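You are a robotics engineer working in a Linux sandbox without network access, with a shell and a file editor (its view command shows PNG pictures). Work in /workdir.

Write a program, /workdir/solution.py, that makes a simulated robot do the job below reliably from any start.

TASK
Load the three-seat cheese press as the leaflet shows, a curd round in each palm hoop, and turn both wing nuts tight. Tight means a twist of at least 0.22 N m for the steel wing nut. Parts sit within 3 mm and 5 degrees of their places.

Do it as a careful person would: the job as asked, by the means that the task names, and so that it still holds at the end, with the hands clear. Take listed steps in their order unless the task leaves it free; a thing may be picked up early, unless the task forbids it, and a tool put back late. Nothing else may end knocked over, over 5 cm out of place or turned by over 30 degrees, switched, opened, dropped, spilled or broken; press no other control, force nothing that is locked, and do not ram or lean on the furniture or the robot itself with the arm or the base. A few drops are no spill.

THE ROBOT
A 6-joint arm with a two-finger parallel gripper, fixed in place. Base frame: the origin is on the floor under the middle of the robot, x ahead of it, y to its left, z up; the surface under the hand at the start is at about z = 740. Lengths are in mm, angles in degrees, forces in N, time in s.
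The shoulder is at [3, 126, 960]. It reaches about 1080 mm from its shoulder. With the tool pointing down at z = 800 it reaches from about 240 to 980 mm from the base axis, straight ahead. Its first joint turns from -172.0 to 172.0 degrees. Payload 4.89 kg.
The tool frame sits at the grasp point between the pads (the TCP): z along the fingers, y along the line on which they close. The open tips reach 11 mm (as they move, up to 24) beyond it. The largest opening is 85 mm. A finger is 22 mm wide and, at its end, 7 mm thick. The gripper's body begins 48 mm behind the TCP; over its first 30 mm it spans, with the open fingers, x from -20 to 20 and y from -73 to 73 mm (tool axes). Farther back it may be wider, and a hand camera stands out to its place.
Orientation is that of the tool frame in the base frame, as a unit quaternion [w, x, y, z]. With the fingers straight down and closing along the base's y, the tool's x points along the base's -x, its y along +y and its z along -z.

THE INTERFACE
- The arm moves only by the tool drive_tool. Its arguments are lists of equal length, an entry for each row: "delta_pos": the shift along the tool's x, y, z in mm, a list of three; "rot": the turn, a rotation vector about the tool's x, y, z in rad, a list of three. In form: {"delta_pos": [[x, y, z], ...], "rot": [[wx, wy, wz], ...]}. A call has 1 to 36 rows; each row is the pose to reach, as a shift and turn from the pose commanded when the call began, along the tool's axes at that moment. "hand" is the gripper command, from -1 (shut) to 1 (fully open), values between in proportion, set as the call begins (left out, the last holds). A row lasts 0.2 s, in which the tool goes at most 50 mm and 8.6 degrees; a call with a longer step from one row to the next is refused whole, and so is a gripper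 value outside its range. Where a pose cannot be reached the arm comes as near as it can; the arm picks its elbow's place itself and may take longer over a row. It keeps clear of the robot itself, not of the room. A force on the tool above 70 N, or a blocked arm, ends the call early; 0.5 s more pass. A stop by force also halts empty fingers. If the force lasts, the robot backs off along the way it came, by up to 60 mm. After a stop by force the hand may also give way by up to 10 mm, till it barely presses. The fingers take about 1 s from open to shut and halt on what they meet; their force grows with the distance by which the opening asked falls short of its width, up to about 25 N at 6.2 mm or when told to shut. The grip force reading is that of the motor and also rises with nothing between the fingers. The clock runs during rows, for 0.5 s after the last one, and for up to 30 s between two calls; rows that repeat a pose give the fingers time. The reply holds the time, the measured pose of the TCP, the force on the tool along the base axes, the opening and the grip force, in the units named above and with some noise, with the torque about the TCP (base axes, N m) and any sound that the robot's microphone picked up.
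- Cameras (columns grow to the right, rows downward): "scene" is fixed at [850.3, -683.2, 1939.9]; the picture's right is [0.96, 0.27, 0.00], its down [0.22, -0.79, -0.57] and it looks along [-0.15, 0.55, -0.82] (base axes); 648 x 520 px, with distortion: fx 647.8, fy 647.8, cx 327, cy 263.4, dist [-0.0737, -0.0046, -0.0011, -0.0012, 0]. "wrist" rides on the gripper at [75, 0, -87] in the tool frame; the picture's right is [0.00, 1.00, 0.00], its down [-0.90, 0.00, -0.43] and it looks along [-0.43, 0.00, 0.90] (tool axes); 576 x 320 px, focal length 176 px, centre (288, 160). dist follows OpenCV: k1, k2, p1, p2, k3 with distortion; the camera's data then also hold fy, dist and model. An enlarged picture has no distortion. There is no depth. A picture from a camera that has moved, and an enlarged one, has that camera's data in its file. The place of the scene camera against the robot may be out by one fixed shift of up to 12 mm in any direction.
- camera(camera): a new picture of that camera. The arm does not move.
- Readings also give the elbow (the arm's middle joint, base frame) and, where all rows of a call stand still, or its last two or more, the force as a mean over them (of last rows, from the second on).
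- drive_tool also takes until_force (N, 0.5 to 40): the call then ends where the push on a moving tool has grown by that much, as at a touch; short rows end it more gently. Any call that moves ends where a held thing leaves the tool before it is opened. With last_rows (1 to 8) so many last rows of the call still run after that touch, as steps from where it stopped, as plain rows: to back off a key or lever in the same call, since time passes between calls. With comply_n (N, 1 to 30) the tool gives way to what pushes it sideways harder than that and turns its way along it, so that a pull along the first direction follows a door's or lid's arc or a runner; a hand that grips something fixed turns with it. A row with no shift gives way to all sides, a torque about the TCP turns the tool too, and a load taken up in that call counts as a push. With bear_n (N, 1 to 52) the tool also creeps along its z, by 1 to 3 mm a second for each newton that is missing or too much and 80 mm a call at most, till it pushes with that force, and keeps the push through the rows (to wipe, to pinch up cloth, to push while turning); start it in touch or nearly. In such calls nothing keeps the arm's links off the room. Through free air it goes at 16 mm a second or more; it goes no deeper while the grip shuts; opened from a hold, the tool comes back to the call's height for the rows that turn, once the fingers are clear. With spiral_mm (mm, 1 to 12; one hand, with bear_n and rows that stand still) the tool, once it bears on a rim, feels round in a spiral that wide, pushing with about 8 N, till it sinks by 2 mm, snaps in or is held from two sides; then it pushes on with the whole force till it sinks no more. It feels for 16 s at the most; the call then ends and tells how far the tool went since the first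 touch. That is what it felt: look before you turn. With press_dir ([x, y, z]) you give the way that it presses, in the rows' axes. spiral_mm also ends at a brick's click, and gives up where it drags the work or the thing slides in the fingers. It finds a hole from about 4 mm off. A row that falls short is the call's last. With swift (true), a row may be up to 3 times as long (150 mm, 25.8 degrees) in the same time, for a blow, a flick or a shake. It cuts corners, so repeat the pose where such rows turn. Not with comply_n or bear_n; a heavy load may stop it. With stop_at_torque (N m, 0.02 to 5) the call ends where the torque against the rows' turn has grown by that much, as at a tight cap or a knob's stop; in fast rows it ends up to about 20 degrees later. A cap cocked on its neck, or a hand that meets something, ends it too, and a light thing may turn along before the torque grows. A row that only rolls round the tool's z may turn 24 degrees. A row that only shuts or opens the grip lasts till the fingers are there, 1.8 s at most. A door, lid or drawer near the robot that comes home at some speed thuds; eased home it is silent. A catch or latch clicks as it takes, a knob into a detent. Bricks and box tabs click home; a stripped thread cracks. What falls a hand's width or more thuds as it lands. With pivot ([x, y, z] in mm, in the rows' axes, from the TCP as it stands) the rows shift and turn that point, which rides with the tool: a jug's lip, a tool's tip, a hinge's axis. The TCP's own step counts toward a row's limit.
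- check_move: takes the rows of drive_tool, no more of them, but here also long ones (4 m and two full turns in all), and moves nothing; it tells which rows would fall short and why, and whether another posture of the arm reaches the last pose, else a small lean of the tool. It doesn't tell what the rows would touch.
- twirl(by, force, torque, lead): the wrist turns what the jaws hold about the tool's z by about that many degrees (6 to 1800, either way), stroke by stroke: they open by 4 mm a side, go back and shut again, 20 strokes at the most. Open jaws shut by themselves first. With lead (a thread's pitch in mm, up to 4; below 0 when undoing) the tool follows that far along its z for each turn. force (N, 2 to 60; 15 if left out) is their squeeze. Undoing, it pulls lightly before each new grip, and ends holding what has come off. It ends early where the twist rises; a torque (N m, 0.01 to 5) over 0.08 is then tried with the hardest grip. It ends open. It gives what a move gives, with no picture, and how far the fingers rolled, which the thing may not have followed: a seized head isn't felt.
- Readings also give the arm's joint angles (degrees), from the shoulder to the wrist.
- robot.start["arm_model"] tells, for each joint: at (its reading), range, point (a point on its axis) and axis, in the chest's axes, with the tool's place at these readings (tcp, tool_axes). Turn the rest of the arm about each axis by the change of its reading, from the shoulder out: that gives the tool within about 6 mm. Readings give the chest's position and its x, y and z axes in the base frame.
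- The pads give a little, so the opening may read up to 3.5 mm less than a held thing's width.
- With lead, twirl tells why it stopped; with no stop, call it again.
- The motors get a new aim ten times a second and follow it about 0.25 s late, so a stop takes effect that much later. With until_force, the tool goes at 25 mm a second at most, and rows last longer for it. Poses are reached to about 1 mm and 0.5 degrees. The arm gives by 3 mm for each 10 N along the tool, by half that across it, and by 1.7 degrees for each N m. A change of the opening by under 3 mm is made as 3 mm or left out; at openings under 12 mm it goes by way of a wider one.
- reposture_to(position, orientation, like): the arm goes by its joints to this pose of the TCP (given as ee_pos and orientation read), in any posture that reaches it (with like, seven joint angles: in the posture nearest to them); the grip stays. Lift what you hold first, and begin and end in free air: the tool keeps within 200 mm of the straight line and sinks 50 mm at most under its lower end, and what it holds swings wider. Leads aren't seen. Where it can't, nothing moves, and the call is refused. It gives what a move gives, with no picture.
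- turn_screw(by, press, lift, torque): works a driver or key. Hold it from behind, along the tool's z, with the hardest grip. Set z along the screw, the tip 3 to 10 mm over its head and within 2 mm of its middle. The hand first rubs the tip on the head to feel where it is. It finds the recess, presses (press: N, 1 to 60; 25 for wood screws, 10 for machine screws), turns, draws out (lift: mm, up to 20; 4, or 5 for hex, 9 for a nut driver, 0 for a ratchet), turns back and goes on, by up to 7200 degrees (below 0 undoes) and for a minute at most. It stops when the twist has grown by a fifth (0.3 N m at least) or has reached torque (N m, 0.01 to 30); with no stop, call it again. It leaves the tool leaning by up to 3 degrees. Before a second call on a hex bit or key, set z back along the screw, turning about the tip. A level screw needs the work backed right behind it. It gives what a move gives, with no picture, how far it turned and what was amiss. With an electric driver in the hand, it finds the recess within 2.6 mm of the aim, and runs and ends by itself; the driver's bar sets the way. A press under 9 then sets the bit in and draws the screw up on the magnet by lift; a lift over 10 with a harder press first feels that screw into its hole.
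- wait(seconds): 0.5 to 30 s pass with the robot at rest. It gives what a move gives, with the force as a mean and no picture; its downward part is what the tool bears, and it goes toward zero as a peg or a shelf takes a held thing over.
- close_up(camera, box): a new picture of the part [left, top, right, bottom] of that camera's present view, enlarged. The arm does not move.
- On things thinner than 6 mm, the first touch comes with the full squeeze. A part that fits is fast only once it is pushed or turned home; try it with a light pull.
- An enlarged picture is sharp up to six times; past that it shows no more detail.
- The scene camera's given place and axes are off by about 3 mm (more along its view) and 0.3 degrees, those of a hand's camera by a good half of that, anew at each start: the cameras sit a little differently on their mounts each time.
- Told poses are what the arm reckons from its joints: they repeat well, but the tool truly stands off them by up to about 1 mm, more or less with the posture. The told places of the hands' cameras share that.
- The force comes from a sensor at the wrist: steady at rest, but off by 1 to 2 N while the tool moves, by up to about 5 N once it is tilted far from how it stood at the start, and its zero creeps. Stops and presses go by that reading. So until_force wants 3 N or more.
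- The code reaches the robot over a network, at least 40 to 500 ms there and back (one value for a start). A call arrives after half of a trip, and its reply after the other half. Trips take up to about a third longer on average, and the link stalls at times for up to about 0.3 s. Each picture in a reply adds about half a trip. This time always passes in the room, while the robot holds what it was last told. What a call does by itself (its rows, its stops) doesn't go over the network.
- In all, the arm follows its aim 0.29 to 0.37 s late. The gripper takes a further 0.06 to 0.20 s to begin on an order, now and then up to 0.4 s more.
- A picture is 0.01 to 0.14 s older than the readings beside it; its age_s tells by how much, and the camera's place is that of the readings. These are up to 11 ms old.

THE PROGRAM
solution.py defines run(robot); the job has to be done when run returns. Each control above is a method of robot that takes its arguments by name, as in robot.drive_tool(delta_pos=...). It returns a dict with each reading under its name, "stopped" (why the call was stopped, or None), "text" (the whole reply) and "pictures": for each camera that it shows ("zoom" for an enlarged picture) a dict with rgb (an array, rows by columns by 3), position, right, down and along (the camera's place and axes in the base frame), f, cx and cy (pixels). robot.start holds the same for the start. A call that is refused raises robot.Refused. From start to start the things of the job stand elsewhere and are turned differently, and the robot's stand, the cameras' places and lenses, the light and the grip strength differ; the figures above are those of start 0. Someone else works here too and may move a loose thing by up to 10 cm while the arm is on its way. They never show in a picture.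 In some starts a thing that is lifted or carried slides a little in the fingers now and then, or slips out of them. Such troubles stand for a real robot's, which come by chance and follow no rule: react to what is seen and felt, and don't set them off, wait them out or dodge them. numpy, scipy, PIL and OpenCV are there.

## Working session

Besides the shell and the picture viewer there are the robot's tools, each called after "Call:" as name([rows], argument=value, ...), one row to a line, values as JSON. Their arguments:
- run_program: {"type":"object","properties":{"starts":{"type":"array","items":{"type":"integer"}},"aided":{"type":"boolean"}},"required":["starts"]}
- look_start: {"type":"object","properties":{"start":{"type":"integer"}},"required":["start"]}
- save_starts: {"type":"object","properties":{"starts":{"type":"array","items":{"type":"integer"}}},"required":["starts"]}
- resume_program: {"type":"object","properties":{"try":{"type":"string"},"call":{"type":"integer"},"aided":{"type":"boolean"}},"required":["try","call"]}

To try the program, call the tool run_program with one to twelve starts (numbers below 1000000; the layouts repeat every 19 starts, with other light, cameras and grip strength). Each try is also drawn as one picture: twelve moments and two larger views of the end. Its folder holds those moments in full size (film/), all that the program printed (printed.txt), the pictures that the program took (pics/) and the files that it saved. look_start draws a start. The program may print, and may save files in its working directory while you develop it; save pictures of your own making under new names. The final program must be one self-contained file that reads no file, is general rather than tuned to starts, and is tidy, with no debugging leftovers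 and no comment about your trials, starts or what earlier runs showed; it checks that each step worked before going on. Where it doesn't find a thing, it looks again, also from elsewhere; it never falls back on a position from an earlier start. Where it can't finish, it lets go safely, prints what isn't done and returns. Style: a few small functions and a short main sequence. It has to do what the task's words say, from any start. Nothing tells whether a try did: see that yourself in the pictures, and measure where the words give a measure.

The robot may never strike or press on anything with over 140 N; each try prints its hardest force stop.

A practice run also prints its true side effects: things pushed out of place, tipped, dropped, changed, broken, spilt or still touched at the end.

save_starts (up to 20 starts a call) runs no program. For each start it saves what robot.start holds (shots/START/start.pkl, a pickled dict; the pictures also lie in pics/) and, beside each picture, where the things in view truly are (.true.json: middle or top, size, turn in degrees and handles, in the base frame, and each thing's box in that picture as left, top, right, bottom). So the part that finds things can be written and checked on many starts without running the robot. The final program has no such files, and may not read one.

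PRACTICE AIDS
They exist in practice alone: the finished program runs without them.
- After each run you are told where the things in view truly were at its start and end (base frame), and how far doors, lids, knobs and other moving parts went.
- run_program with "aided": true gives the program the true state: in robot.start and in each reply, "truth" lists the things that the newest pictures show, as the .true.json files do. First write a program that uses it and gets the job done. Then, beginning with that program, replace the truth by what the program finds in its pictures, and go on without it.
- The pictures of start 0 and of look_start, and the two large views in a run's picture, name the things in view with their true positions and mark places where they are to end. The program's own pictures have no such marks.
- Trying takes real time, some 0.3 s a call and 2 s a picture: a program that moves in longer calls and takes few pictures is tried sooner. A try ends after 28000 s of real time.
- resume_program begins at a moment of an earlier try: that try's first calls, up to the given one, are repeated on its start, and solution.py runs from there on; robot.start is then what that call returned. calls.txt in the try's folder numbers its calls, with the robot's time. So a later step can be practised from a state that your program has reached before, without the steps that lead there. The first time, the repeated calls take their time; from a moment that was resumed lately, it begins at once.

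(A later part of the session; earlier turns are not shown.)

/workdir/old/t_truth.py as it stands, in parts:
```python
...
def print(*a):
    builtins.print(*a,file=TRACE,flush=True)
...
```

```bash
cd /workdir && cat src/a_geom.py src/b_arm.py src/e_chart.py src/f_eye.py src/t_log.py
```

```text
"""Loads the three-seat cheese press and tightens its wing nuts. Units: mm, degrees, N, N m.

The wrist camera surveys the table, and the parts are found by fitting their outlines to its pictures.
They go on in the leaflet's order: hoops, curds, followers, beam, collars, nuts. Each is looked at before
it is taken and after it is let go, and lowered by feel. The nuts are tightened by the twist at the wrist.
"""
from contextlib import suppress
from dataclasses import dataclass
from typing import NamedTuple

import cv2
import numpy as np
from scipy import ndimage
from scipy.spatial.transform import Rotation

TABLE = 740.0
CRUISE = TABLE + 205          # a height of the TCP that clears the loaded press
SEATS = (-80.0, 0.0, 80.0)    # along the bed, from its middle
STUDS = (-130.0, 130.0)
STUD_TOP = 129.3              # above the table


class Mishap(Exception):
    """Something went amiss; the step is worth another try."""


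class Trouble(Exception):
    """A step that could not be brought off."""


# ---------------------------------------------------------------- poses (4 x 4 matrices)

def shift(x=0.0, y=0.0, z=0.0):
    pose = np.eye(4)
    pose[:3, 3] = x, y, z
    return pose


def spin(axis, degrees):
    pose = np.eye(4)
    pose[:3, :3] = Rotation.from_euler(axis, degrees, degrees=True).as_matrix()
    return pose


def moved(pose, points):
    return np.asarray(points, float) @ pose[:3, :3].T + pose[:3, 3]


def turn_between(a, b):
    return Rotation.from_matrix(a[:3, :3].T @ b[:3, :3]).as_rotvec()


def heading(vector):
    return np.degrees(np.arctan2(vector[1], vector[0]))


def tilt_of(pose):
    return np.degrees(np.arccos(np.clip(pose[2, 2], -1, 1)))


def apart(a, b):
    return np.hypot(*(a[:2, 3] - b[:2, 3]))


def raised(pose, by):
    return shift(z=by) @ pose


def at_height(pose, z):
    return raised(pose, z - pose[2, 3])


DOWN = spin('y', 180)
inverse = np.linalg.inv


def attitude(yaw, lean=0.0):
    """Fingers down with the camera behind as seen along yaw; a lean swings the tips forward."""
    return spin('z', yaw) @ spin('y', -lean) @ DOWN


def tip(opening):
    """How far the fingertips reach beyond the TCP."""
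    return np.sqrt(57.15 ** 2 - (opening / 2 - 4.9) ** 2) - 32.0


# ---------------------------------------------------------------- the arm

class Arm:
    """Straight moves, long moves and the gripper, in the base frame."""
    SIDE, WRIST, OFFSET = 133.7, 242.0, 100.0    # the wrist's distance from the arm's plane, the TCP and the forearm
    LEFT, RIGHT = 120.0, 105.0                   # how far it swings clear of the robot's body
    STAND = (185.0, 150.0, 815.0)                # the stand's top corner at the front left

    def __init__(self, robot):
        self.robot = robot
        self.hub = np.add(robot.start['chest position'], robot.start['arm_model']['point'][0])
        self.held = None    # the part in the fingers and its pose in the tool frame
        self.note(robot.start)

    def note(self, reply):
        self.reply = reply
        self.pose = shift(*reply['ee_pos'])
        self.pose[:3, :3] = Rotation.from_quat(np.roll(reply['orientation'], -1)).as_matrix()
        self.opening = reply['grip_width']
        return reply

    def bearing(self, pose):
        return heading(pose[:2, 3] - self.hub[:2])

    def posture(self, pose):
        """A pose as swing, wrist radius, TCP height, pitch, roll and turn of the last joint."""
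        wrist = pose[:3, 3] - self.WRIST * pose[:3, 2] - self.hub
        out = np.sqrt(max(wrist[0] ** 2 + wrist[1] ** 2 - self.SIDE ** 2, 1.0))
        swing = (heading(wrist) - heading((out, self.SIDE)) + 180) % 360 - 180
        hand = Rotation.from_matrix((spin('z', -swing) @ pose @ DOWN)[:3, :3])
        return np.r_[swing, out, pose[2, 3], hand.as_euler('YXZ', degrees=True)]

    def winding(self, pose=None):
        """The last joint's turn at a pose, or else the present one."""
        return self.posture(self.pose if pose is None else pose)[5]

    def pose_of(self, posture):
        swing, out, z, *hand = posture
        pose = shift(*self.hub) @ spin('z', swing) @ shift(out, self.SIDE) @ spin('YXZ', hand) @ DOWN
        return at_height(pose @ shift(z=self.WRIST), z)

    def bounds(self, posture):
        """The least and greatest wrist radius; on the left, the robot's body keeps the upper arm from leaning back."""
        swing, _, z, pitch, sway, _ = posture
        pitch, sway, back = np.radians([pitch, sway, np.interp(swing, (15, 36, 70, 120), (-50, -15, -14, 4))])
        rise = z - self.hub[2] + self.WRIST * np.cos(pitch) * np.cos(sway) + self.OFFSET * np.sin(pitch)
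        spans, rises = (185, 806, 392), (rise, rise, rise - 425 * np.cos(back))
        near, far, forearm = np.sqrt(np.maximum(np.square(spans) - np.square(rises), 0))
        offset = self.OFFSET * np.cos(pitch)
        return max(offset + near, offset + forearm + 425 * np.sin(back), 215), offset + far

    def within(self, posture):
        """The pose of a posture, moved as far as it takes to be within reach."""
        swing, out, *rest = posture
        least, most = self.bounds(posture)
        return self.pose_of([np.clip(swing, 1 - self.RIGHT, self.LEFT - 1), np.clip(out, least + 1, most - 1), *rest])

    def reaches(self, pose, spare=0.0):
        swing, out, *_, roll = posture = self.posture(pose)
        least, most = self.bounds(posture)
        return least + spare < out < most - spare and -self.RIGHT < swing < self.LEFT and abs(roll) < 171

    def works_at(self, pose, spare=0.0):
        """Tells whether the arm reaches a pose and can come to it from above."""
        return self.reaches(pose, spare) and self.reaches(at_height(pose, CRUISE), spare)

    def links(self, pose):
        """Points under the end of the forearm and the link that joins it to the wrist."""
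        swing, _, _, pitch = self.posture(pose)[:4]
        wrist = shift(*moved(pose, (0, 0, -self.WRIST))) @ spin('z', swing)
        joint = wrist @ shift(*moved(spin('y', pitch), (-self.OFFSET, 0, 0)))
        link, forearm = box((-40, 0, 40), range(-185, 61, 35), (-48,)), box((-80, -120), (-165, -130, -95), (-35,))
        return moved(joint, np.vstack([link, forearm]))

    def carried(self):
        """The held part, where it now is."""
        part, hold = self.held
        return Part(part.name, self.pose @ hold)

    def let_go(self):
        """Notes that the held part has left the fingers here."""
        if self.held:
            self.held[0].pose = self.carried().pose
            self.held = None

    def drive(self, poses, **options):
        """Runs through the poses; tells whether a stop that was asked for came."""
        feeling = options.keys() - {'hand'}
        for first in range(0, len(poses), 36):
            rows, opening = poses[first:first + 36], self.opening
            try:
                stop = self.note(self.robot.drive_tool(
                    delta_pos=[(inverse(self.pose) @ row)[:3, 3].tolist() for row in rows],
                    rot=[turn_between(self.pose, row).tolist() for row in rows], **options))['stopped']
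            except self.robot.Refused as refusal:
                raise Mishap(f'a move was refused: {refusal}') from None
            trace('drive', self, rows[-1], options)  #dbg
            if 'left the tool' in (stop or '') or self.held and self.reply['grip_force'] < 0.7:
                self.note(self.robot.wait(seconds=1))
                if abs(self.opening - opening) > 2.5 or self.reply['grip_force'] < 0.7:
                    self.let_go()
                raise Mishap('a part has slipped')
            if stop and (not feeling or 'blocked' in stop or 'limit' in stop):
                raise Mishap(stop)
            if stop:
                return True
            if not feeling and np.linalg.norm((self.pose - rows[-1])[:3, 3]) > 8:
                raise Mishap('the arm fell short')
        return False

    @staticmethod
    def line(start, end, step=45.0, turn=8.0):
        """Poses along a straight line, at most a step and a turn apart."""
        way, rotation = end[:3, 3] - start[:3, 3], turn_between(start, end)
        count = int(max(np.linalg.norm(way) / step, np.degrees(np.linalg.norm(rotation)) / turn)) + 1
        poses = [shift(*(way * k / count)) @ start for k in range(1, count + 1)]
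        for k, pose in enumerate(poses, 1):
            pose[:3, :3] = start[:3, :3] @ Rotation.from_rotvec(rotation * k / count).as_matrix()
        return poses

    def go(self, pose, step=40.0):
        self.drive(self.line(self.pose, pose, step))

    def route(self, pose, height, reach=560):
        """Poses at a height from over the hand to over a pose; on the way the wrist draws in to a reach."""
        stations = [self.posture(at_height(end, height)) for end in (self.pose, self.pose, pose, pose)]
        for station in stations[1:3]:
            station[1] = np.clip(station[1], 300, reach)
        postures = stations[:1]
        for a, b in zip(stations, stations[1:]):
            count = int(np.abs((b - a) / (1.2, 15, 15, 2, 2, 3)).max() + 0.9)
            postures += [a + (b - a) * k / count for k in range(1, count + 1)]
        return [self.within(posture) for posture in postures]

    def follow(self, route, pose, step=42.0, opening=0):
        """Rises to a route, follows it and sinks to a pose, without cutting those two corners."""
        rows = self.line(self.pose, route[0], step) + route[:1]
        for here, ahead in zip(route, route[1:]):
            if len(self.line(rows[-1], ahead, step, 7.5)) > 1:
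                rows += self.line(rows[-1], here, step)
        rows += self.line(rows[-1], route[-1], step) + route[-1:] + self.line(route[-1], pose, step)
        self.drive(rows, **({'hand': opening / 42.5 - 1} if opening else {}))

    def roll(self, by, step=22.0, **options):
        """Turns the hand about its own axis, clockwise from above; tells whether a stop came."""
        angles = np.linspace(0, by, int(abs(by) / step) + 2)[1:]
        return self.drive([self.pose @ spin('z', angle) for angle in angles], **options)

    def rise(self, height=CRUISE):
        self.go(self.within(self.posture(at_height(self.pose, max(height, self.pose[2, 3])))))

    def grip(self, opening):
        self.note(self.robot.drive_tool(delta_pos=[[0, 0, 0]] * 2, rot=[[0, 0, 0]] * 2, hand=opening / 42.5 - 1))
        trace('grip', self, self.pose, opening)  #dbg

    def lower(self, pose, slow_at, force=4.0):
        """Sinks to a pose, creeping near the given heights; tells whether something was touched."""
        heights = [self.pose[2, 3]]
        while heights[-1] > pose[2, 3]:
            near = min(abs(heights[-1] - 1 - z) for z in slow_at)
            heights.append(max(heights[-1] - np.clip(near / 2, 1.2, 5.0), pose[2, 3]))
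        rows = [at_height(pose, z) for z in heights]
        return self.drive(self.line(self.pose, rows[0]) + rows[1:], until_force=force)


def odds(part, others):
    """A weight for a pose: less for an unusual tilt, and for one that floats or sinks into something."""
    tilt, points = tilt_of(part.pose), part.points
    others = [other for other in others if other.kind.slab >= part.kind.slab]    # the beam shoves small parts aside
    gap = min((other.gap(points).min() for other in others if apart(other.pose, part.pose) < 350), default=99)
    leaning = min(abs(tilt - rest) for rest in (0, 51, 90, 103, 120, 180)) > 0.01
    foot = points if leaning else at_height(part.middle, part.bottom)[:3, 3]
    borne = part.bottom < TABLE + 3 or gap < 3 and any(other.gap(foot).min() < 3 for other in others)
    weight = (0.85 if gap < 5 else 0.7) if leaning else 1.0 if round(tilt) in (0, part.kind.tilts[0]) else 0.9
    return weight * (1.0 if borne and gap > -5 else 0.6)


def ranked(name, results, others=None):
    """Scores and poses, best first; with the other parts given, weighted by their odds."""
    if others is not None:
        results = [(score * odds(Part(name, pose), others), pose) for score, pose in results]
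    return sorted(results, key=lambda result: -result[0])


def recognise(views, name, poses, reach, others=()):
    """The best of the poses after sliding and fitting, as score and pose."""
    fitted = []
    for _, pose in ranked(name, match(views, name, poses, reach), others)[:4]:
        turn = 10 if KINDS[name].oblong or 1 < tilt_of(pose) < 179 else 0
        fitted.append(fit(views, name, pose, (5, 5, 0, 0, 0, turn)))
        if len(fitted) < 4 and name not in ('bed', 'board'):
            fitted.append(fit(views, name, pose, (5, 5, 5, 8, 8, turn), (4, 3, 2, 1.2)))
    return ranked(name, match(views, name, fitted, 0, 1.2), others)[0]


class Chart:
    """The table from above, pieced together from the nearest views."""
    CELL = 3.0
    WARM = 0.22    # a cell this much redder than the table is something else

    def __init__(self, views):
        self.views, self.eye = views, views[0].eye
        spots = np.array([view.told[:2, 3] for view in views])
        self.low = spots.min(0) - 620
        self.cells = self.grid(*(np.arange(low, high, self.CELL) for low, high in zip(self.low, spots.max(0) + 620)))
        image = weights = 0.0
        for view, spot in zip(views, spots):
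            pixels = view.project(self.cells)
            nearness = np.exp(-np.square((self.cells[..., :2] - spot) / 100).sum(2))
            weight = (view.sample(view.open, pixels) > 0.99) * nearness
            image, weights = image + view.sample(view.image, pixels) * weight[..., None], weights + weight
        self.seen = weights > 0
        image = np.float32(image / np.maximum(weights, 1e-300)[..., None])
        if self.eye.ground is None:
            blue = (image[..., 1] - image[..., 0])[self.seen]
            self.eye.ground = np.median(image[self.seen][blue > 0.5 * np.percentile(blue, 90)], 0)
        self.colours = cv2.GaussianBlur(image, (0, 0), 0.7) - self.eye.ground
        self.warm = self.colours[..., 0] - self.colours[..., 1]

    @staticmethod
    def grid(xs, ys):
        return np.stack(np.meshgrid(xs, ys, [TABLE + 12], indexing='ij'), -1)[:, :, 0]

    def cover(self, outlines, margin):
        """The cells within a margin of convex outlines."""
        mask = np.ones(self.seen.shape, np.uint8)
        mask[0, 0] = 0
        for outline in outlines:
            corners = np.int32((outline[:, :2] - self.low) / self.CELL + 0.5)
            cv2.fillConvexPoly(mask, cv2.convexHull(corners[:, ::-1].copy()), 0)
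        return self.depth(mask) <= margin

    def mark_bounds(self, parts):
        """Notes each cell's distance from the end of the bare table, and from what stands on it or behind it."""
        rims = cv2.morphologyEx(self.colours[..., 2], cv2.MORPH_TOPHAT, disc(3))
        other = (self.warm > self.WARM) | (rims > 0.15) | ~self.seen
        other &= ~self.cover([part.points for part in parts], 12)
        labels, _ = ndimage.label(other, np.ones((3, 3)))
        long = [k for k, (rows, columns) in enumerate(ndimage.find_objects(labels), 1)
                if np.hypot(rows.stop - rows.start, columns.stop - columns.start) * self.CELL > 110]
        table, hub = self.eye.table[:, 0], self.eye.arm.hub[:2]
        other = np.isin(labels, long)
        behind = self.cover([hub + np.vstack([1.6 * (table - hub), 12 * (table - hub)])], 0)
        offsets = self.cells[..., :2] - hub
        radii, rays = np.linalg.norm(offsets, axis=2), np.int32(heading(offsets.T).T * 2 + 360)
        tall, top = other & behind & (radii > 420), self.cover([table], 0)
        self.leaflet = self.foot(tall & top & self.seen)
        # of a shiny thing, which mirrors the table, only the front rim may show
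        beyond = radii - ndimage.minimum(np.where(tall, radii, np.inf), rays, range(721))[rays]
        tall |= (beyond > 0) & (beyond < 200)
        self.bare, self.clear = self.depth(top & ~other & ~tall), self.depth(~tall) - np.minimum(self.depth(tall), 30)

    def depth(self, mask):
        return cv2.distanceTransform(np.uint8(mask), cv2.DIST_L2, 5) * self.CELL

    def foot(self, mask):
        """The pose of the leaflet's foot, a straight edge of the largest thing in the mask, or None."""
        labels, count = ndimage.label(cv2.morphologyEx(np.uint8(mask), cv2.MORPH_OPEN, disc(8)))
        if not count:
            return None
        cells = self.cells[labels == np.bincount(labels[labels > 0]).argmax()]
        yaws = heading(cells.mean(0) - self.eye.arm.hub) + np.arange(-45, 46)
        depths = cells @ np.array([spin('z', yaw)[:3, 0] for yaw in yaws]).T
        fronts = depths < depths.min(0) + 3 * self.CELL
        best = fronts.sum(0).argmax()
        edge = cells[fronts[:, best]]
        return shift(*edge.mean(0)[:2], TABLE) @ spin('z', yaws[best]) if 250 < len(edge) < 450 else None

    def read(self, layer, points):
        cells = np.int32(np.clip((points[..., :2] - self.low) / self.CELL, 0, np.array(layer.shape) - 1))
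        return layer[cells[..., 0], cells[..., 1]]

    def gap(self, points):
        """Distance of points from the tall things, of which the leaflet leans away."""
        gap = self.read(self.clear, points)
        if self.leaflet is None:
            return gap
        x, y, z = np.moveaxis(moved(inverse(self.leaflet), points), -1, 0)
        return np.where((np.abs(y) < 290) & (x < 135), np.maximum(gap, 0.45 * z - 0.89 * x - 8), gap)

    def peaks(self, name, parts):
        """Likely places of a part beside the known ones, each with its yaw."""
        kind = KINDS[name]
        heat = likeness(self.colours, name)
        if name == 'nut':
            light = np.uint8(np.clip(self.colours[..., 2] * 60 + 128, 0, 255))
            heat = np.minimum(cv2.absdiff(light, cv2.medianBlur(light, 15)), 24) * np.clip(self.warm, 0.02, 0.2)
        free = self.seen & ~self.cover([part.points for part in parts], 0 if kind.slab else 5)
        if not kind.slab:
            free &= cv2.dilate(cv2.erode(np.uint8((self.warm > self.WARM) & free), disc(15)), disc(18)) == 0
        free &= self.depth(self.cover([self.eye.table[:, 0]], 0)) > 15
        size = (kind.half[0] + kind.round + 20) // self.CELL
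        span, radius, responses = np.arange(-size, size + 1) * self.CELL, kind.round + kind.half[0] / 2, []
        for yaw in range(0, 180, 4) if kind.slab else (0,):
            local = np.abs(moved(spin('z', -yaw), self.grid(span, span)))[..., :2]
            out = (local - kind.half).max(2) if kind.slab else np.linalg.norm(local, axis=2) - radius
            inner, outer = out < 0, (out > 5) & (out < 15)
            kernel = np.float32(inner / inner.sum() - 0.7 * outer / outer.sum())
            responses.append(cv2.filter2D(np.float32(heat * free), -1, kernel))
        best, yaws = np.max(responses, 0), 4 * np.argmax(responses, 0)
        tops = np.argwhere((best == ndimage.maximum_filter(best, 25 if kind.slab else 9)) & (best > 0.02) & free)
        tops = tops[np.argsort(-best[tuple(tops.T)])[:30 if name == 'nut' else kind.count + 5]]
        return [(self.cells[i, j], yaws[i, j]) for i, j in tops if self.facing(self.cells[i, j])]

    def facing(self, spot):
        """The nearest views that show a spot."""
        views = [view for view in self.views if view.sample(view.open, view.project(spot[None])).min() > 0.9]
        return sorted(views, key=lambda view: np.linalg.norm(view.told[:3, 3] - spot))[:3]


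def disc(radius):
    return cv2.getStructuringElement(cv2.MORPH_ELLIPSE, (2 * radius + 1, 2 * radius + 1))

# ---------------------------------------------------------------- looking

def table_points(picture, joints=()):
    """Points of the blue table top that a picture shows, leaving out the robot's blue joint caps."""
    camera, centre = camera_pose(picture), (picture['cx'], picture['cy'])
    light = np.log(cv2.blur(picture['rgb'].astype(np.float32), (5, 5)) + 10)
    blue = light[..., 2] - light[..., 0]
    mask = np.uint8(blue > max(0.4 * np.percentile(blue, 90), 0.1))
    for joint in joints:
        joint = moved(inverse(camera), joint)
        scale = picture['f'] / max(joint[2], 200)
        cv2.circle(mask, np.int32(centre + scale * joint[:2]), int(200 * scale), 0, -1)
    labels, _ = ndimage.label(cv2.morphologyEx(mask, cv2.MORPH_OPEN, np.ones((7, 7))))
    pixels = np.argwhere(labels == np.bincount(labels[labels > 0], minlength=2)[1:].argmax() + 1)[:, ::-1]
    rays = np.column_stack([(pixels - centre) / picture['f'], np.ones(len(pixels))]) @ camera[:3, :3].T
    return np.float32(camera[:2, 3] + rays[:, :2] * (TABLE - camera[2, 3]) / np.minimum(rays[:, 2:], -0.2))


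class Eye:
    """The wrist camera, and the places from which it overlooks the table."""

    def __init__(self, arm):
        start = arm.robot.start
        self.arm, self.lens = arm, start['pictures']['wrist']
        self.mount, self.error, self.ground = inverse(arm.pose) @ camera_pose(self.lens), np.eye(4), None
        joints = np.add(start['chest position'], start['arm_model']['point'])
        seen = table_points(start['pictures']['scene'], joints), table_points(self.lens)
        self.table = cv2.convexHull(np.vstack(seen))

    def inside(self, pose):
        """How far a pose is inside the table's outline."""
        return cv2.pointPolygonTest(self.table, pose[:2, 3].tolist(), True)

    def picture(self, window):
        reply = self.arm.robot.close_up(camera='wrist', box=[int(round(edge)) for edge in window])
        keep(self, reply)  #dbg
        return reply['pictures']['zoom']

    def zoom(self, points, margin):
        """A view of the points with a margin round them."""
        local = moved(inverse(self.arm.pose @ self.mount @ self.error), points)
        scale = self.lens['f'] / np.maximum(local[:, 2:], 20)
        pixels = local[:, :2] * scale + (self.lens['cx'], self.lens['cy'])
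        size = np.array(self.lens['rgb'].shape[1::-1])
        low = np.clip((pixels - margin * scale).min(0), 0, size * 5 / 6)
        high = np.clip((pixels + margin * scale).max(0), low + size / 12, size)
        return View(self.picture([*low, *high]), self)

    def stations(self):
        """High poses well inside the table's outline, and so clear of the walls, by their bearing."""
        for swing in range(-140, 141, 2):
            for out in (570, 510, 630, 450, 690):
                spot = shift(*self.arm.hub[:2], TABLE + 410) @ spin('z', swing) @ shift(out)
                pose = spot @ attitude(-90, -8) @ shift(-40)
                if self.inside(spot) > 115 and self.arm.reaches(pose):
                    yield swing, pose
                    break

    def sweep(self, spacing=20):
        """Views of the whole table; each may show more of it, and so open up further stations."""
        views, now = {}, self.arm.bearing(self.arm.pose)
        while True:
            options = []
            for swing, pose in self.stations():
                gap = min((abs(swing - done) for done in views), default=spacing)
                if gap > spacing / 2:
                    options.append((abs(gap - spacing) / 4 + abs(swing - now) / 10, swing, pose))
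            if not options:
                break
            _, now, pose = min(options)
            self.arm.follow(self.arm.route(pose, pose[2, 3], 700), pose, opening=85)
            TAG[0] = 'survey'  #dbg
            picture = self.picture([140, 0, 500, 185])
            self.table = cv2.convexHull(np.vstack([self.table[:, 0], table_points(picture)]))
            views[now] = View(picture, self)
        if not views:
            raise Trouble('the table is not to be seen')
        return list(views.values())

    def align(self, bed):
        """Takes the camera's mounting error, and the bed's pose, from views all round the bed."""
        views = []
        for turn in (-150, -60, 30, 120):
            pose = at_height(shift(*bed.pose[:2, 3]), CRUISE) @ attitude(self.arm.bearing(bed.pose) + turn) @ shift(-20)
            self.arm.follow(self.arm.route(pose, CRUISE if views else self.arm.pose[2, 3], 900 if views else 600), pose)
            TAG[0] = 'calib'  #dbg
            views.append(self.zoom(bed.points, 15))
        bed.pose = calibrate(self, views, bed.pose)


import pickle, builtins
TRACE=open('trace.txt','w')
def say(*a):
    builtins.print(*a,file=TRACE,flush=True)
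LOG = []
TAG=['survey']
def trace(tag, arm, goal, options):
    r=arm.reply
    extra={k:v for k,v in r.items() if k not in ('stopped','text','time_s','ee_pos','orientation','wrist_force','wrist_torque','grip_width','grip_force','joint angles','elbow','chest position','chest axes','truth','pictures','mean force','arm_model') and not k.startswith(('joints allow','stopped in'))}
    e=(arm.pose-goal)[:3,3]
    say(f"    t={r['time_s']} p={r['ee_pos']} e={np.round(e,1).tolist()} F={r['wrist_force']} T={r['wrist_torque']} w={r['grip_width']} gf={r['grip_force']} q6={r['joint angles'][6]} {options or ''} {(r['stopped'] or '')[:70]} {str(extra or '')[:150]}")
def keep(eye, reply):
    pic=reply['pictures']['zoom']
    p={k:v for k,v in pic.items() if k!='rgb'}; p['png']=cv2.imencode('.png',pic['rgb'][:,:,::-1])[1]
    LOG.append(dict(tag=TAG[0],pic=p,pose=eye.arm.pose.copy(),opening=eye.arm.opening,truth=reply.get('truth'),time=eye.arm.reply['time_s'],table=eye.table,error=eye.error))
    say('    pic',len(LOG)-1,TAG[0])
def dump():
    pickle.dump(LOG,open('log.pkl','wb'))
def truth_error(part):
    T=[t for t in (LOG[-1]['truth'] or []) if part.name.replace('face','curd') in t['name']] if LOG else []
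    if not T: return ''
    m=part.middle[:3,3].copy()
    if part.name=='bed': m[2]=805
    t=min(T,key=lambda t:np.linalg.norm(t['centre']-m))
    return f"ERR {np.round(m-t['centre'],1)} ttilt {t['tilt']} dyaw {round((heading(part.pose[:,0])-t['yaw']+90)%180-90) if part.kind.half[0] else ''}"
```

```bash
cd /workdir && for s in 324 325 326; do echo == $s; grep -v 'travel cost' runs/047_start$s/trace.txt | grep -v '^    t=' | tail -32; done; cat show.py; cat storm2.py
```

```text
== 324
    pic 183 survey
  candidates [(0.51, [507.0, 417.0, 780.0]), (0.21, [669.0, 517.0, 756.0]), (0.16, [427.0, 431.0, 757.0]), (0.13, [399.0, 390.0, 757.0])]
    pic 184 far nut
  look nut 0.31 [507.5 416.2 768. ] tilt 0 moved 0.7 ERR [-0.5  0.2 -0.5] ttilt 0 dyaw 0
  look nut 0.3 [507.5 416.2 768. ] tilt 0 moved 0.7 ERR [-0.5  0.2 -0.5] ttilt 0 dyaw 0
    pic 185 far nut
  look nut 0.32 [662.8 506.4 748. ] tilt 51 moved 3.8 ERR [161.1  97.8 -25.1] ttilt 0 dyaw 15
  look nut 0.32 [658.4 514.4 755. ] tilt 90 moved 5.5 ERR [160.6  91.2 -26. ] ttilt 0 dyaw 57
    pic 186 far nut
  look nut 0.29 [436.7 418.6 770.1] tilt 95 moved 11.8 ERR [-79.8  11.7 -12. ] ttilt 0 dyaw 39
  look nut 0.32 [437.  421.6 762.1] tilt 75 moved 8.7 ERR [-79.   14.7 -15.6] ttilt 0 dyaw 67
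    pic 187 survey
    pic 188 survey
    pic 189 survey
    pic 190 survey
    pic 191 survey
    pic 192 survey
    pic 193 survey
    pic 194 survey
    pic 195 survey
    pic 196 survey
    pic 197 survey
  candidates [(0.54, [507.0, 417.0, 780.0]), (0.18, [676.0, 515.0, 747.0]), (0.17, [427.0, 431.0, 757.0]), (0.1, [460.0, 322.0, 752.0])]
    pic 198 far nut
  look nut 0.25 [507.4 416.1 768. ] tilt 0 moved 0.7 ERR [-0.6  0.1 -0.5] ttilt 0 dyaw 0
  look nut 0.25 [507.4 416.1 768. ] tilt 0 moved 0.7 ERR [-0.6  0.1 -0.5] ttilt 0 dyaw 0
    pic 199 far nut
  look nut 0.31 [663.5 506.2 748. ] tilt 51 moved 6.4 ERR [161.9  97.5 -25.1] ttilt 0 dyaw 14
  look nut 0.34 [657.5 506.6 755. ] tilt 90 moved 8.9 ERR [160.8  96.  -26. ] ttilt 0 dyaw -62
    pic 200 far nut
  look nut 0.27 [439.1 420.  760.3] tilt 94 moved 10.2 ERR [-77.4  13.2 -21.7] ttilt 0 dyaw 39
  look nut 0.31 [437.  421.4 761.9] tilt 75 moved 9.1 ERR [-78.7  14.7 -16. ] ttilt 0 dyaw 65
== 325
  candidates [(0.29, [684.0, 136.0, 780.0]), (0.01, [606.0, 565.0, 756.0]), (-0.01, [383.0, 326.0, 757.0]), (-0.02, [418.0, 361.0, 757.0])]
    pic 148 far nut
  look nut 0.15 [697.9 103.6 748. ] tilt 51 moved 35.4 ERR [ 16.8 -22.8 -25.1] ttilt 0 dyaw 74
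  look nut 0.18 [703.2 119.4 787.3] tilt 110 moved 25.6 ERR [  8.5 -18.3   2. ] ttilt 0 dyaw -20
    pic 149 far nut
  look nut 0.29 [602.  562.6 750.2] tilt 103 moved 4.9 ERR [235.2 -52.1   0.4] ttilt 103 dyaw 10
  look nut 0.28 [600.2 556.7 755. ] tilt 90 moved 2.8 ERR [228.4 -48.1   8. ] ttilt 103 dyaw 63
    pic 150 far nut
  look nut 0.26 [369.  321.2 760.2] tilt 103 moved 13.1 ERR [  -6.9 -282.    10.4] ttilt 103 dyaw 83
  look nut 0.26 [369.  321.1 760.2] tilt 103 moved 13.0 ERR [  -6.9 -282.1   10.4] ttilt 103 dyaw 83
    pic 151 survey
    pic 152 survey
    pic 153 survey
    pic 154 survey
    pic 155 survey
    pic 156 survey
    pic 157 survey
    pic 158 survey
    pic 159 survey
    pic 160 survey
    pic 161 survey
    pic 162 survey
  candidates [(0.3, [683.0, 136.0, 780.0]), (0.1, [588.0, 102.0, 755.0]), (0.08, [195.0, 126.0, 756.0]), (0.05, [880.0, 267.0, 756.0])]
    pic 163 far nut
  look nut 0.16 [710.8 122.1 760.5] tilt 93 moved 30.7 ERR [ 21.4 -24.5 -21.2] ttilt 0 dyaw 3
  look nut 0.21 [703.8 119.6 785.2] tilt 110 moved 26.1 ERR [  9.2 -18.3   0.1] ttilt 0 dyaw -20
    pic 164 far nut
  look nut 0.14 [577.4 110.9 740. ] tilt 0 moved 14.0 ERR [-105.6  -25.1  -28.5] ttilt 0 dyaw -13
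  look nut 0.16 [592.3  92.8 766.1] tilt 149 moved 9.8 ERR [-85.3 -46.8 -25.7] ttilt 0 dyaw -9
    pic 165 far nut
  look nut 0.2 [184.1 126.5 750.2] tilt 103 moved 18.7 ERR [-498.5  -21.7  -33.6] ttilt 0 dyaw 33
  look nut 0.28 [170.2 121.8 755. ] tilt 90 moved 33.4 ERR [-500.4  -15.5  -26. ] ttilt 0 dyaw -65
== 326
  candidates [(0.37, [534.0, 300.0, 780.0]), (0.21, [696.0, 394.0, 756.0]), (0.19, [484.0, 317.0, 757.0]), (0.16, [467.0, 333.0, 757.0])]
    pic 179 far nut
  look nut 0.34 [534.1 299.7 768. ] tilt 0 moved 0.2 ERR [-1.9  0.7 -0.5] ttilt 0 dyaw 0
  look nut 0.34 [527. 300. 775.] tilt 50 moved 7.0 ERR [ 0.5 -0.6  2. ] ttilt 0 dyaw 20
    pic 180 far nut
  look nut 0.25 [700.4 386.  748. ] tilt 51 moved 11.2 ERR [173.8  84.4 -25.1] ttilt 0 dyaw -38
  look nut 0.32 [694.8 390.  755. ] tilt 90 moved 6.7 ERR [167.2  81.7 -26. ] ttilt 0 dyaw 56
    pic 181 far nut
  look nut 0.22 [493.9 315.3 760.2] tilt 103 moved 3.4 ERR [-54.3  15.9 -23.6] ttilt 0 dyaw -74
  look nut 0.29 [485.8 316.6 765.3] tilt 91 moved 10.4 ERR [-58.6  26.8 -16.1] ttilt 0 dyaw 54
    pic 182 survey
    pic 183 survey
    pic 184 survey
    pic 185 survey
    pic 186 survey
    pic 187 survey
    pic 188 survey
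    pic 189 survey
    pic 190 survey
    pic 191 survey
    pic 192 survey
    pic 193 survey
  candidates [(0.55, [534.0, 300.0, 780.0]), (0.2, [474.0, 327.0, 757.0]), (0.16, [697.0, 393.0, 756.0]), (0.15, [493.0, 310.0, 752.0])]
    pic 194 far nut
  look nut 0.37 [534.3 299.7 768. ] tilt 0 moved 0.3 ERR [-1.7  0.7 -0.5] ttilt 0 dyaw -1
  look nut 0.37 [534.3 299.7 768. ] tilt 0 moved 0.3 ERR [-1.7  0.7 -0.5] ttilt 0 dyaw -1
    pic 195 far nut
  look nut 0.21 [492.6 316.  760.2] tilt 103 moved 13.0 ERR [-55.6  16.7 -23.6] ttilt 0 dyaw -75
  look nut 0.31 [483.  329.4 770. ] tilt 108 moved 3.9 ERR [-61.2  21.8 -14.9] ttilt 0 dyaw 1
    pic 196 far nut
  look nut 0.31 [692.8 386.8 748. ] tilt 51 moved 3.1 ERR [162.4  95.7 -25.1] ttilt 0 dyaw 32
  look nut 0.32 [689.4 384.5 755. ] tilt 90 moved 1.4 ERR [161.8  94.8 -26. ] ttilt 0 dyaw -28
import sys; from ds import *; from mont import mont
L=load('runs/'+sys.argv[1]); ims=[]
for a in sys.argv[2:]:
    e=L[int(a)]; im=rgb(e)[:,:,::-1].copy(); cv2.putText(im,f"{a} {e['tag']}",(4,16),0,0.6,(0,255,255),2); ims.append(im)
mont(ims,'tmp/m.png',3 if len(ims)<10 else 4,1.0 if len(ims)<7 else 0.75)

_insert = Press.insert
_state = {'count': {}, 'rng': None}
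MOST = {'hoop': 1, 'curd': 1, 'follower': 1, 'beam': 0, 'collar': 2, 'nut': 3}
def insert(self, slot, turn):
    rng, arm = _state['rng'], self.arm
    if _state['count'].get(slot, 0) < MOST[slot.name] and rng.random() < (0.9 if slot.name == 'nut' else 0.5):
        _state['count'][slot] = _state['count'].get(slot, 0) + 1
        over = raised(self.goal(slot, turn), max(slot.rim + 12, 58) - slot.release)
        rows = arm.line(arm.pose, over, 4)
        goal = rows[rng.integers(len(rows) // 5, len(rows))]
        lean = nudge([0, 0, 0, *rng.normal(0, 3, 2), 0])
        arm.go(goal @ lean, 25)
        say('  DROPPED', slot.name, np.round((inverse(self.bench.bed.pose) @ arm.carried().pose)[:3, 3]))
        with suppress(Exception):
            arm.note(arm.robot.drive_tool(delta_pos=[[0, 0, 0]] * 2, rot=[[0, 0, 0]] * 2, hand=min(arm.opening + 14, 85) / 42.5 - 1))
        arm.let_go()
        arm.note(arm.robot.wait(seconds=1))
        arm.go(goal)
        raise Mishap('dropped for practice')
    _insert(self, slot, turn)
Press.insert = insert

def run(robot):
    np.set_printoptions(suppress=True)
    _state['rng'] = np.random.default_rng(int(robot.start['pictures']['wrist']['rgb'].sum()))
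    bench = Bench(Arm(robot)); press = Press(bench)
    global print
    print = lambda *a: None if 'practice' in str(a) else builtins.print(*a)
    try:
        bench.survey()
        for slot in SLOTS:
            press.load(slot)
        print('loaded; drops', sum(_state['count'].values()))
    except (Trouble, Mishap) as trouble:
        print('Stopped', trouble, slot, 'drops', sum(_state['count'].values()))
    finally:
        dump()
```

```bash
cd /workdir && python show.py 047_start324 184 198 && cp tmp/m.png tmp/m1.png && python show.py 047_start325 148 163 && cp tmp/m.png tmp/m2.png && python show.py 047_start326 179 194 && cp tmp/m.png tmp/m3.png && python - <<'E'
import cv2, numpy as np
ims=[cv2.imread(f'/workdir/tmp/m{k}.png') for k in (1,2,3)]
w=max(i.shape[1] for i in ims)
out=np.vstack([np.pad(i,((0,0),(0,w-i.shape[1]),(0,0))) for i in ims])
print(out.shape)
cv2.imwrite('/workdir/tmp/m.png',cv2.resize(out,None,fx=0.75,fy=0.75,interpolation=cv2.INTER_AREA))
E
cat dev2.py
```

```text
(960, 1728, 3)
from dev import *
import dev
S=dev.S=build(['a_geom.py','b_arm.py','c_plan.py','d_fit.py','e_chart.py','f_eye.py','f_sight.py','g_job.py'])
S.say=lambda *a:None
def ready2(r):
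    L=load(r); ey=eye(); ey.error=L[-1]['error']; ey.ground=None; ey.arm.hub=np.array([60,0,960.]); ey.table=L[-1]['table']
    n=[i for i,e in enumerate(L) if e['tag']=='calib'][0]
    chart=S.Chart([view(e,ey) for e in L[:n]])
    return L,ey,chart
```

View /workdir/tmp/m.png

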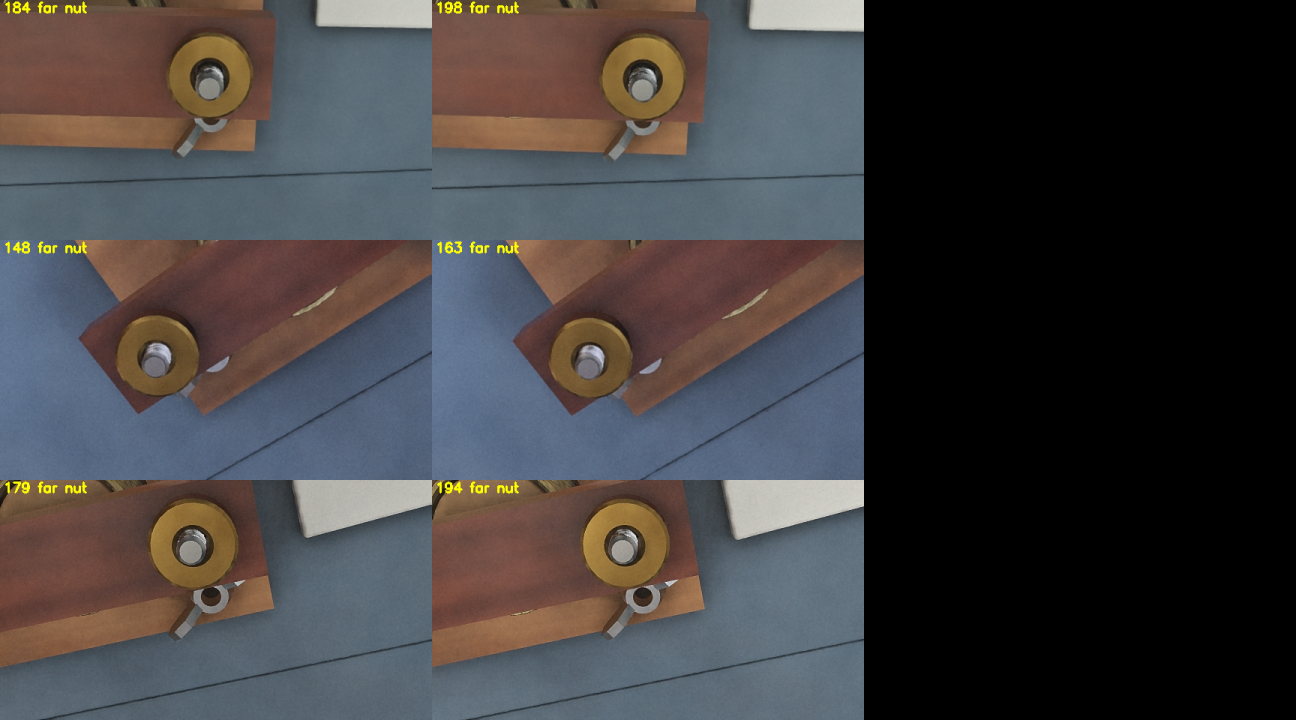

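```bash
cd /workdir && for s in 321 324 325 326; do echo == $s; cat runs/047_start$s/printed.txt | head -12; grep -n -B4 'fell short' runs/047_start$s/trace.txt | cut -c1-220 | head -24; done
```

```text
== 321
Trying again: a part has slipped
Trying again: a collar is no longer where it was
Trying again: the fingers met something beside a collar
Trying again: a part has slipped
Trying again: a part has slipped
loaded; drops 8
== 324
Trying again: a hoop is no longer where it was
Stopped a nut is lost Slot(name='nut', along=130.0, rim=129.3, release=126.4, rest=125.5, under='collar') drops 10
== 325
Trying again: the fingers missed a follower
Trying again: the arm fell short
Trying again: a follower is no longer where it was
Trying again: a part has slipped
Trying again: a part has slipped
Stopped a nut is lost Slot(name='nut', along=-130.0, rim=129.3, release=126.4, rest=125.5, under='collar') drops 8
415-  shows hoop 0.47
416-    pic 85 held follower
417-  held follower 0.83 [-0.4 -0.7  2.2] 0.4 ERR [-0.4 -1.  -0.5] ttilt 1 dyaw 
418-    t=592.6 p=[570.4, 203.2, 872.6] e=[0.6, -2.0, 10.3] F=[-8.1, -7.4, 24.4] T=[-0.47, 0.16, 0.02] w=25.5 gf=42.2 q6=52.1   
419:  MISHAP the arm fell short
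== 326
Trying again: a curd is no longer where it was
Trying again: a part has slipped
Trying again: a part has slipped
Trying again: a part has slipped
Trying again: a nut is no longer where it was
Trying again: a part has slipped
Trying again: the arm fell short
Trying again: the fingers missed a nut
Trying again: a part has slipped
Trying again: a part has slipped
Stopped a nut is lost Slot(name='nut', along=130.0, rim=129.3, release=126.4, rest=125.5, under='collar') drops 6
786-  extract width 21.6
787-  aside [490. 422. 740.] tilt 0 merit 0
788-  travel cost 0 height 67
789-    t=1118.8 p=[490.2, 421.2, 788.8] e=[-0.3, -1.0, -8.1] F=[0.1, 0.1, 0.6] T=[0.03, -0.01, 0.01] w=21.6 gf=33.7 q6=-28.4   
790:  MISHAP the arm fell short
```

```bash
cd /workdir && sed -n '395,428p' runs/047_start325/trace.txt | cut -c1-200; echo ......; sed -n '762,812p' runs/047_start326/trace.txt | cut -c1-200
```

```text
  bed 0.88 [-0.  -0.6] -0.02 ERR [ 0.  -0.1  0. ] ttilt 0 dyaw 0
  travel cost 0 height 205
    t=565.0 p=[570.2, 204.5, 944.7] e=[0.2, -0.4, -0.3] F=[-0.1, 0.6, -0.6] T=[-0.08, -0.05, 0.02] w=72.8 gf=0.0 q6=-128.3   
    pic 81 done follower
  seated follower 0.29 [-2.1  2.9] 0.0 free [-1.1  2.6  1.4] 0.3 ERR [  7.9  19.8 -14. ] ttilt 0 dyaw 
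  grasp follower [670. -85. 783.] merit 8.3 room 55 slant 0 roll 5 opening 42
  travel cost 0 height 205
    t=573.5 p=[670.8, -84.6, 945.7] e=[0.5, 0.2, 0.7] F=[-0.3, 1.3, -0.5] T=[-0.18, -0.05, 0.04] w=42.0 gf=0.0 q6=-5.5 {'hand': -0.0117647058823529}  
    pic 82 far follower
  look follower 0.87 [669.7 -84.6 740. ] tilt 0 moved 0.6 ERR [-0.3 -0.6  0. ] ttilt 0 dyaw 
  grasp follower [670. -85. 783.] merit 9.9 room 55 slant 0 roll 5 opening 42
  travel cost 0 height 206
    t=577.4 p=[669.8, -85.3, 827.5] e=[0.1, -0.7, -0.1] F=[-0.4, 0.9, -0.4] T=[-0.15, -0.08, 0.03] w=42.0 gf=0.0 q6=-5.3 {'hand': -0.0117647058823529}  
    pic 83 under follower
  shows follower 0.87
    t=582.7 p=[669.7, -84.4, 782.9] e=[0.0, 0.2, 0.3] F=[-0.2, 0.9, -0.3] T=[-0.14, -0.04, 0.04] w=42.0 gf=0.1 q6=-5.9 {'until_force': 4.0}  
    t=584.7 p=[669.7, -84.5, 783.1] e=[0.0, 0.0, 0.0] F=[-0.1, 0.3, 0.0] T=[-0.1, -0.05, 0.05] w=25.5 gf=41.6 q6=-5.9   
  travel cost 0 height 73
    t=589.5 p=[500.9, 133.8, 859.8] e=[0.2, 0.9, -0.3] F=[-0.5, 0.6, -1.1] T=[-0.1, -0.09, 0.03] w=25.5 gf=42.0 q6=44.0   
    pic 84 under hoop
  shows hoop 0.47
    pic 85 held follower
  held follower 0.83 [-0.4 -0.7  2.2] 0.4 ERR [-0.4 -1.  -0.5] ttilt 1 dyaw 
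    t=592.6 p=[570.4, 203.2, 872.6] e=[0.6, -2.0, 10.3] F=[-8.1, -7.4, 24.4] T=[-0.47, 0.16, 0.02] w=25.5 gf=42.2 q6=52.1   
  MISHAP the arm fell short
  aside [451. 142. 740.] tilt 0 merit 0
  travel cost 16 height 146
    t=597.2 p=[450.5, 144.6, 794.2] e=[-0.1, 2.1, -11.1] F=[-0.3, 1.0, -0.8] T=[-0.12, -0.05, 0.04] w=25.5 gf=41.8 q6=31.1   
  aside [451. 145. 740.] tilt 0 merit 0
  travel cost 0 height 76
    t=600.4 p=[450.1, 144.7, 805.4] e=[-0.3, -0.3, 0.1] F=[-0.6, 1.0, -0.3] T=[-0.12, -0.12, 0.03] w=25.5 gf=41.7 q6=31.3   
    t=603.4 p=[450.8, 145.8, 784.7] e=[0.4, 0.8, 3.4] F=[-0.2, 0.8, -0.3] T=[-0.15, -0.06, 0.04] w=25.5 gf=41.1 q6=31.7 {'until_force': 4.0} stopped in row 11: the force on the tool changed by as much
    t=605.2 p=[450.8, 145.8, 784.7] e=[0.0, 0.0, 0.0] F=[-0.3, 0.6, -0.4] T=[-0.11, -0.06, 0.04] w=41.2 gf=0.0 q6=31.7 41.5  
    t=606.4 p=[450.7, 145.8, 804.7] e=[-0.1, -0.0, 0.0] F=[-0.9, 0.9, -0.6] T=[-0.14, -0.13, 0.0] w=41.2 gf=0.0 q6=31.7   
......
    t=1052.6 p=[534.9, 369.8, 944.9] e=[0.6, -0.2, -0.1] F=[0.5, -0.5, 0.5] T=[0.09, 0.06, -0.01] w=20.9 gf=0.1 q6=-120.4 {'hand': -0.5176470588235293}  
    pic 140 far nut
  look nut 0.18 [501.5 356.8 748. ] tilt 51 moved 35.3 ERR [20.1 -6.7  6.9] ttilt 96 dyaw -60
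  look nut 0.21 [502.4 364.6 755. ] tilt 90 moved 32.3 ERR [21.  -3.5  6. ] ttilt 96 dyaw 48
  search nut [534. 370. 797.]
  travel cost 0 height 270
    t=1064.5 p=[534.3, 370.3, 1010.2] e=[-0.0, 0.3, 0.2] F=[1.1, -0.5, 1.4] T=[0.11, 0.13, 0.0] w=85.3 gf=0.0 q6=31.9 {'hand': 1.0}  
    pic 141 search nut
  travel cost 0 height 270
    t=1069.6 p=[534.5, 370.4, 1009.7] e=[0.2, 0.4, -0.3] F=[0.3, 0.0, 1.0] T=[0.04, 0.03, 0.0] w=85.3 gf=0.0 q6=-57.8 {'hand': 1.0}  
    pic 142 search nut
  candidates [(0.48, [489.0, 358.0, 753.0]), (0.2, [697.0, 391.0, 756.0]), (0.2, [485.0, 317.0, 757.0]), (0.18, [458.0, 359.0, 757.0])]
  travel cost 0 height 205
    t=1103.4 p=[488.9, 357.4, 945.0] e=[-0.3, -1.0, 0.0] F=[0.3, -0.8, 0.6] T=[0.18, 0.03, -0.02] w=85.3 gf=0.1 q6=-14.5   
    pic 143 far nut
  look nut 0.63 [489.  370.5 756.5] tilt 100 moved 1.6 ERR [-2.8 -0.7  5.3] ttilt 96 dyaw -13
  grasp nut [486. 349. 765.] merit -47.8 room -7 slant 80 roll 63 opening 62
  extract nut room [9.] lean 0 opening 50
  travel cost 0 height 205
    t=1108.3 p=[490.5, 360.9, 810.9] e=[0.5, -0.3, -0.3] F=[0.9, 0.2, 1.8] T=[0.01, 0.12, 0.0] w=50.4 gf=0.1 q6=-19.0 {'hand': np.float64(0.1812369056656744)}  
    pic 144 under nut
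  shows nut 0.46
    t=1113.4 p=[489.8, 360.8, 766.2] e=[-0.2, -0.4, -0.0] F=[0.4, -0.3, 1.1] T=[0.07, 0.03, 0.01] w=50.4 gf=0.0 q6=-19.0 {'until_force': 4.0}  
    t=1115.3 p=[490.0, 362.2, 774.2] e=[0.0, 0.0, 0.0] F=[-4.1, 2.1, 17.9] T=[-0.03, -0.21, -0.03] w=21.6 gf=33.9 q6=-18.8   
  extract width 21.6
  aside [490. 422. 740.] tilt 0 merit 0
  travel cost 0 height 67
    t=1118.8 p=[490.2, 421.2, 788.8] e=[-0.3, -1.0, -8.1] F=[0.1, 0.1, 0.6] T=[0.03, -0.01, 0.01] w=21.6 gf=33.7 q6=-28.4   
  MISHAP the arm fell short
  aside [490. 421. 740.] tilt 0 merit 0
  travel cost 0 height 67
    t=1122.0 p=[490.1, 421.1, 797.1] e=[0.4, -0.1, 0.2] F=[0.8, -0.7, 0.9] T=[0.15, 0.11, 0.0] w=21.6 gf=33.6 q6=-28.2   
    t=1125.2 p=[489.7, 421.6, 775.5] e=[-0.0, 0.4, 2.6] F=[0.8, -0.2, 1.8] T=[0.08, 0.09, -0.02] w=21.6 gf=33.9 q6=-28.8 {'until_force': 4.0} stopped in row 11: the force on the tool changed by as muc
    t=1126.8 p=[489.8, 421.6, 775.6] e=[0.0, 0.0, 0.0] F=[1.1, -0.3, 1.5] T=[0.08, 0.13, 0.0] w=38.2 gf=0.1 q6=-28.8 37.6  
    t=1127.9 p=[489.5, 421.4, 795.6] e=[-0.3, -0.1, 0.0] F=[0.1, -0.2, 1.1] T=[0.07, 0.01, -0.03] w=38.2 gf=0.1 q6=-28.8   
    t=1129.6 p=[489.2, 421.2, 945.1] e=[-0.3, -0.2, 0.1] F=[0.0, -0.7, 0.5] T=[0.12, -0.02, -0.05] w=38.2 gf=0.1 q6=-28.8   
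  grasp nut [490. 422. 779.] merit 9.8 room 47 slant 0 roll 29 opening 20.5
  travel cost 0 height 205
    t=1132.0 p=[489.4, 421.2, 944.7] e=[-0.3, -0.5, -0.3] F=[0.2, -0.1, 0.4] T=[0.03, 0.0, -0.04] w=20.2 gf=0.0 q6=-28.8 {'hand': -0.5176470588235293}  
    pic 145 far nut
  look nut 0.88 [485.4 427.5 750.2] tilt 103 moved 7.1 ERR [-1.5 -0.3  0.4] ttilt 103 dyaw 1
  grasp nut [491. 406. 766.] merit -13.1 room 9 slant 83 roll -98 opening 62
  travel cost 0 height 205
    t=1140.7 p=[492.0, 405.9, 810.9] e=[1.0, -0.3, -0.2] F=[0.9, -1.0, 1.2] T=[0.11, 0.1, 0.04] w=61.9 gf=0.1 q6=97.6 {'hand': 0.45882352941176463}  
    pic 146 under nut
  shows nut 0.63
    t=1145.8 p=[490.9, 406.3, 766.5] e=[-0.1, 0.1, 0.4] F=[0.9, 0.1, 1.1] T=[-0.05, 0.12, 0.03] w=61.9 gf=0.1 q6=97.7 {'until_force': 4.0}  
    t=1148.4 p=[491.3, 406.5, 760.7] e=[0.3, 0.3, 4.7] F=[1.3, -0.7, 1.2] T=[0.07, 0.14, 0.04] w=61.9 gf=0.1 q6=97.8 {'until_force': 4.0} stopped in row 9: the force on the tool changed by as much as 
  skim touched -2.3
    t=1149.5 p=[491.0, 406.4, 763.6] e=[0.0, 0.2, -0.6] F=[0.4, -0.9, 1.3] T=[0.07, 0.03, -0.01] w=61.9 gf=0.0 q6=98.1   
    t=1151.2 p=[491.2, 406.3, 766.4] e=[0.0, 0.0, 0.0] F=[0.1, 0.1, 1.9] T=[0.01, 0.05, -0.01] w=13.3 gf=33.6 q6=98.0  stopped in row 1: the held thing left the tool; the commanded pose is  
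```

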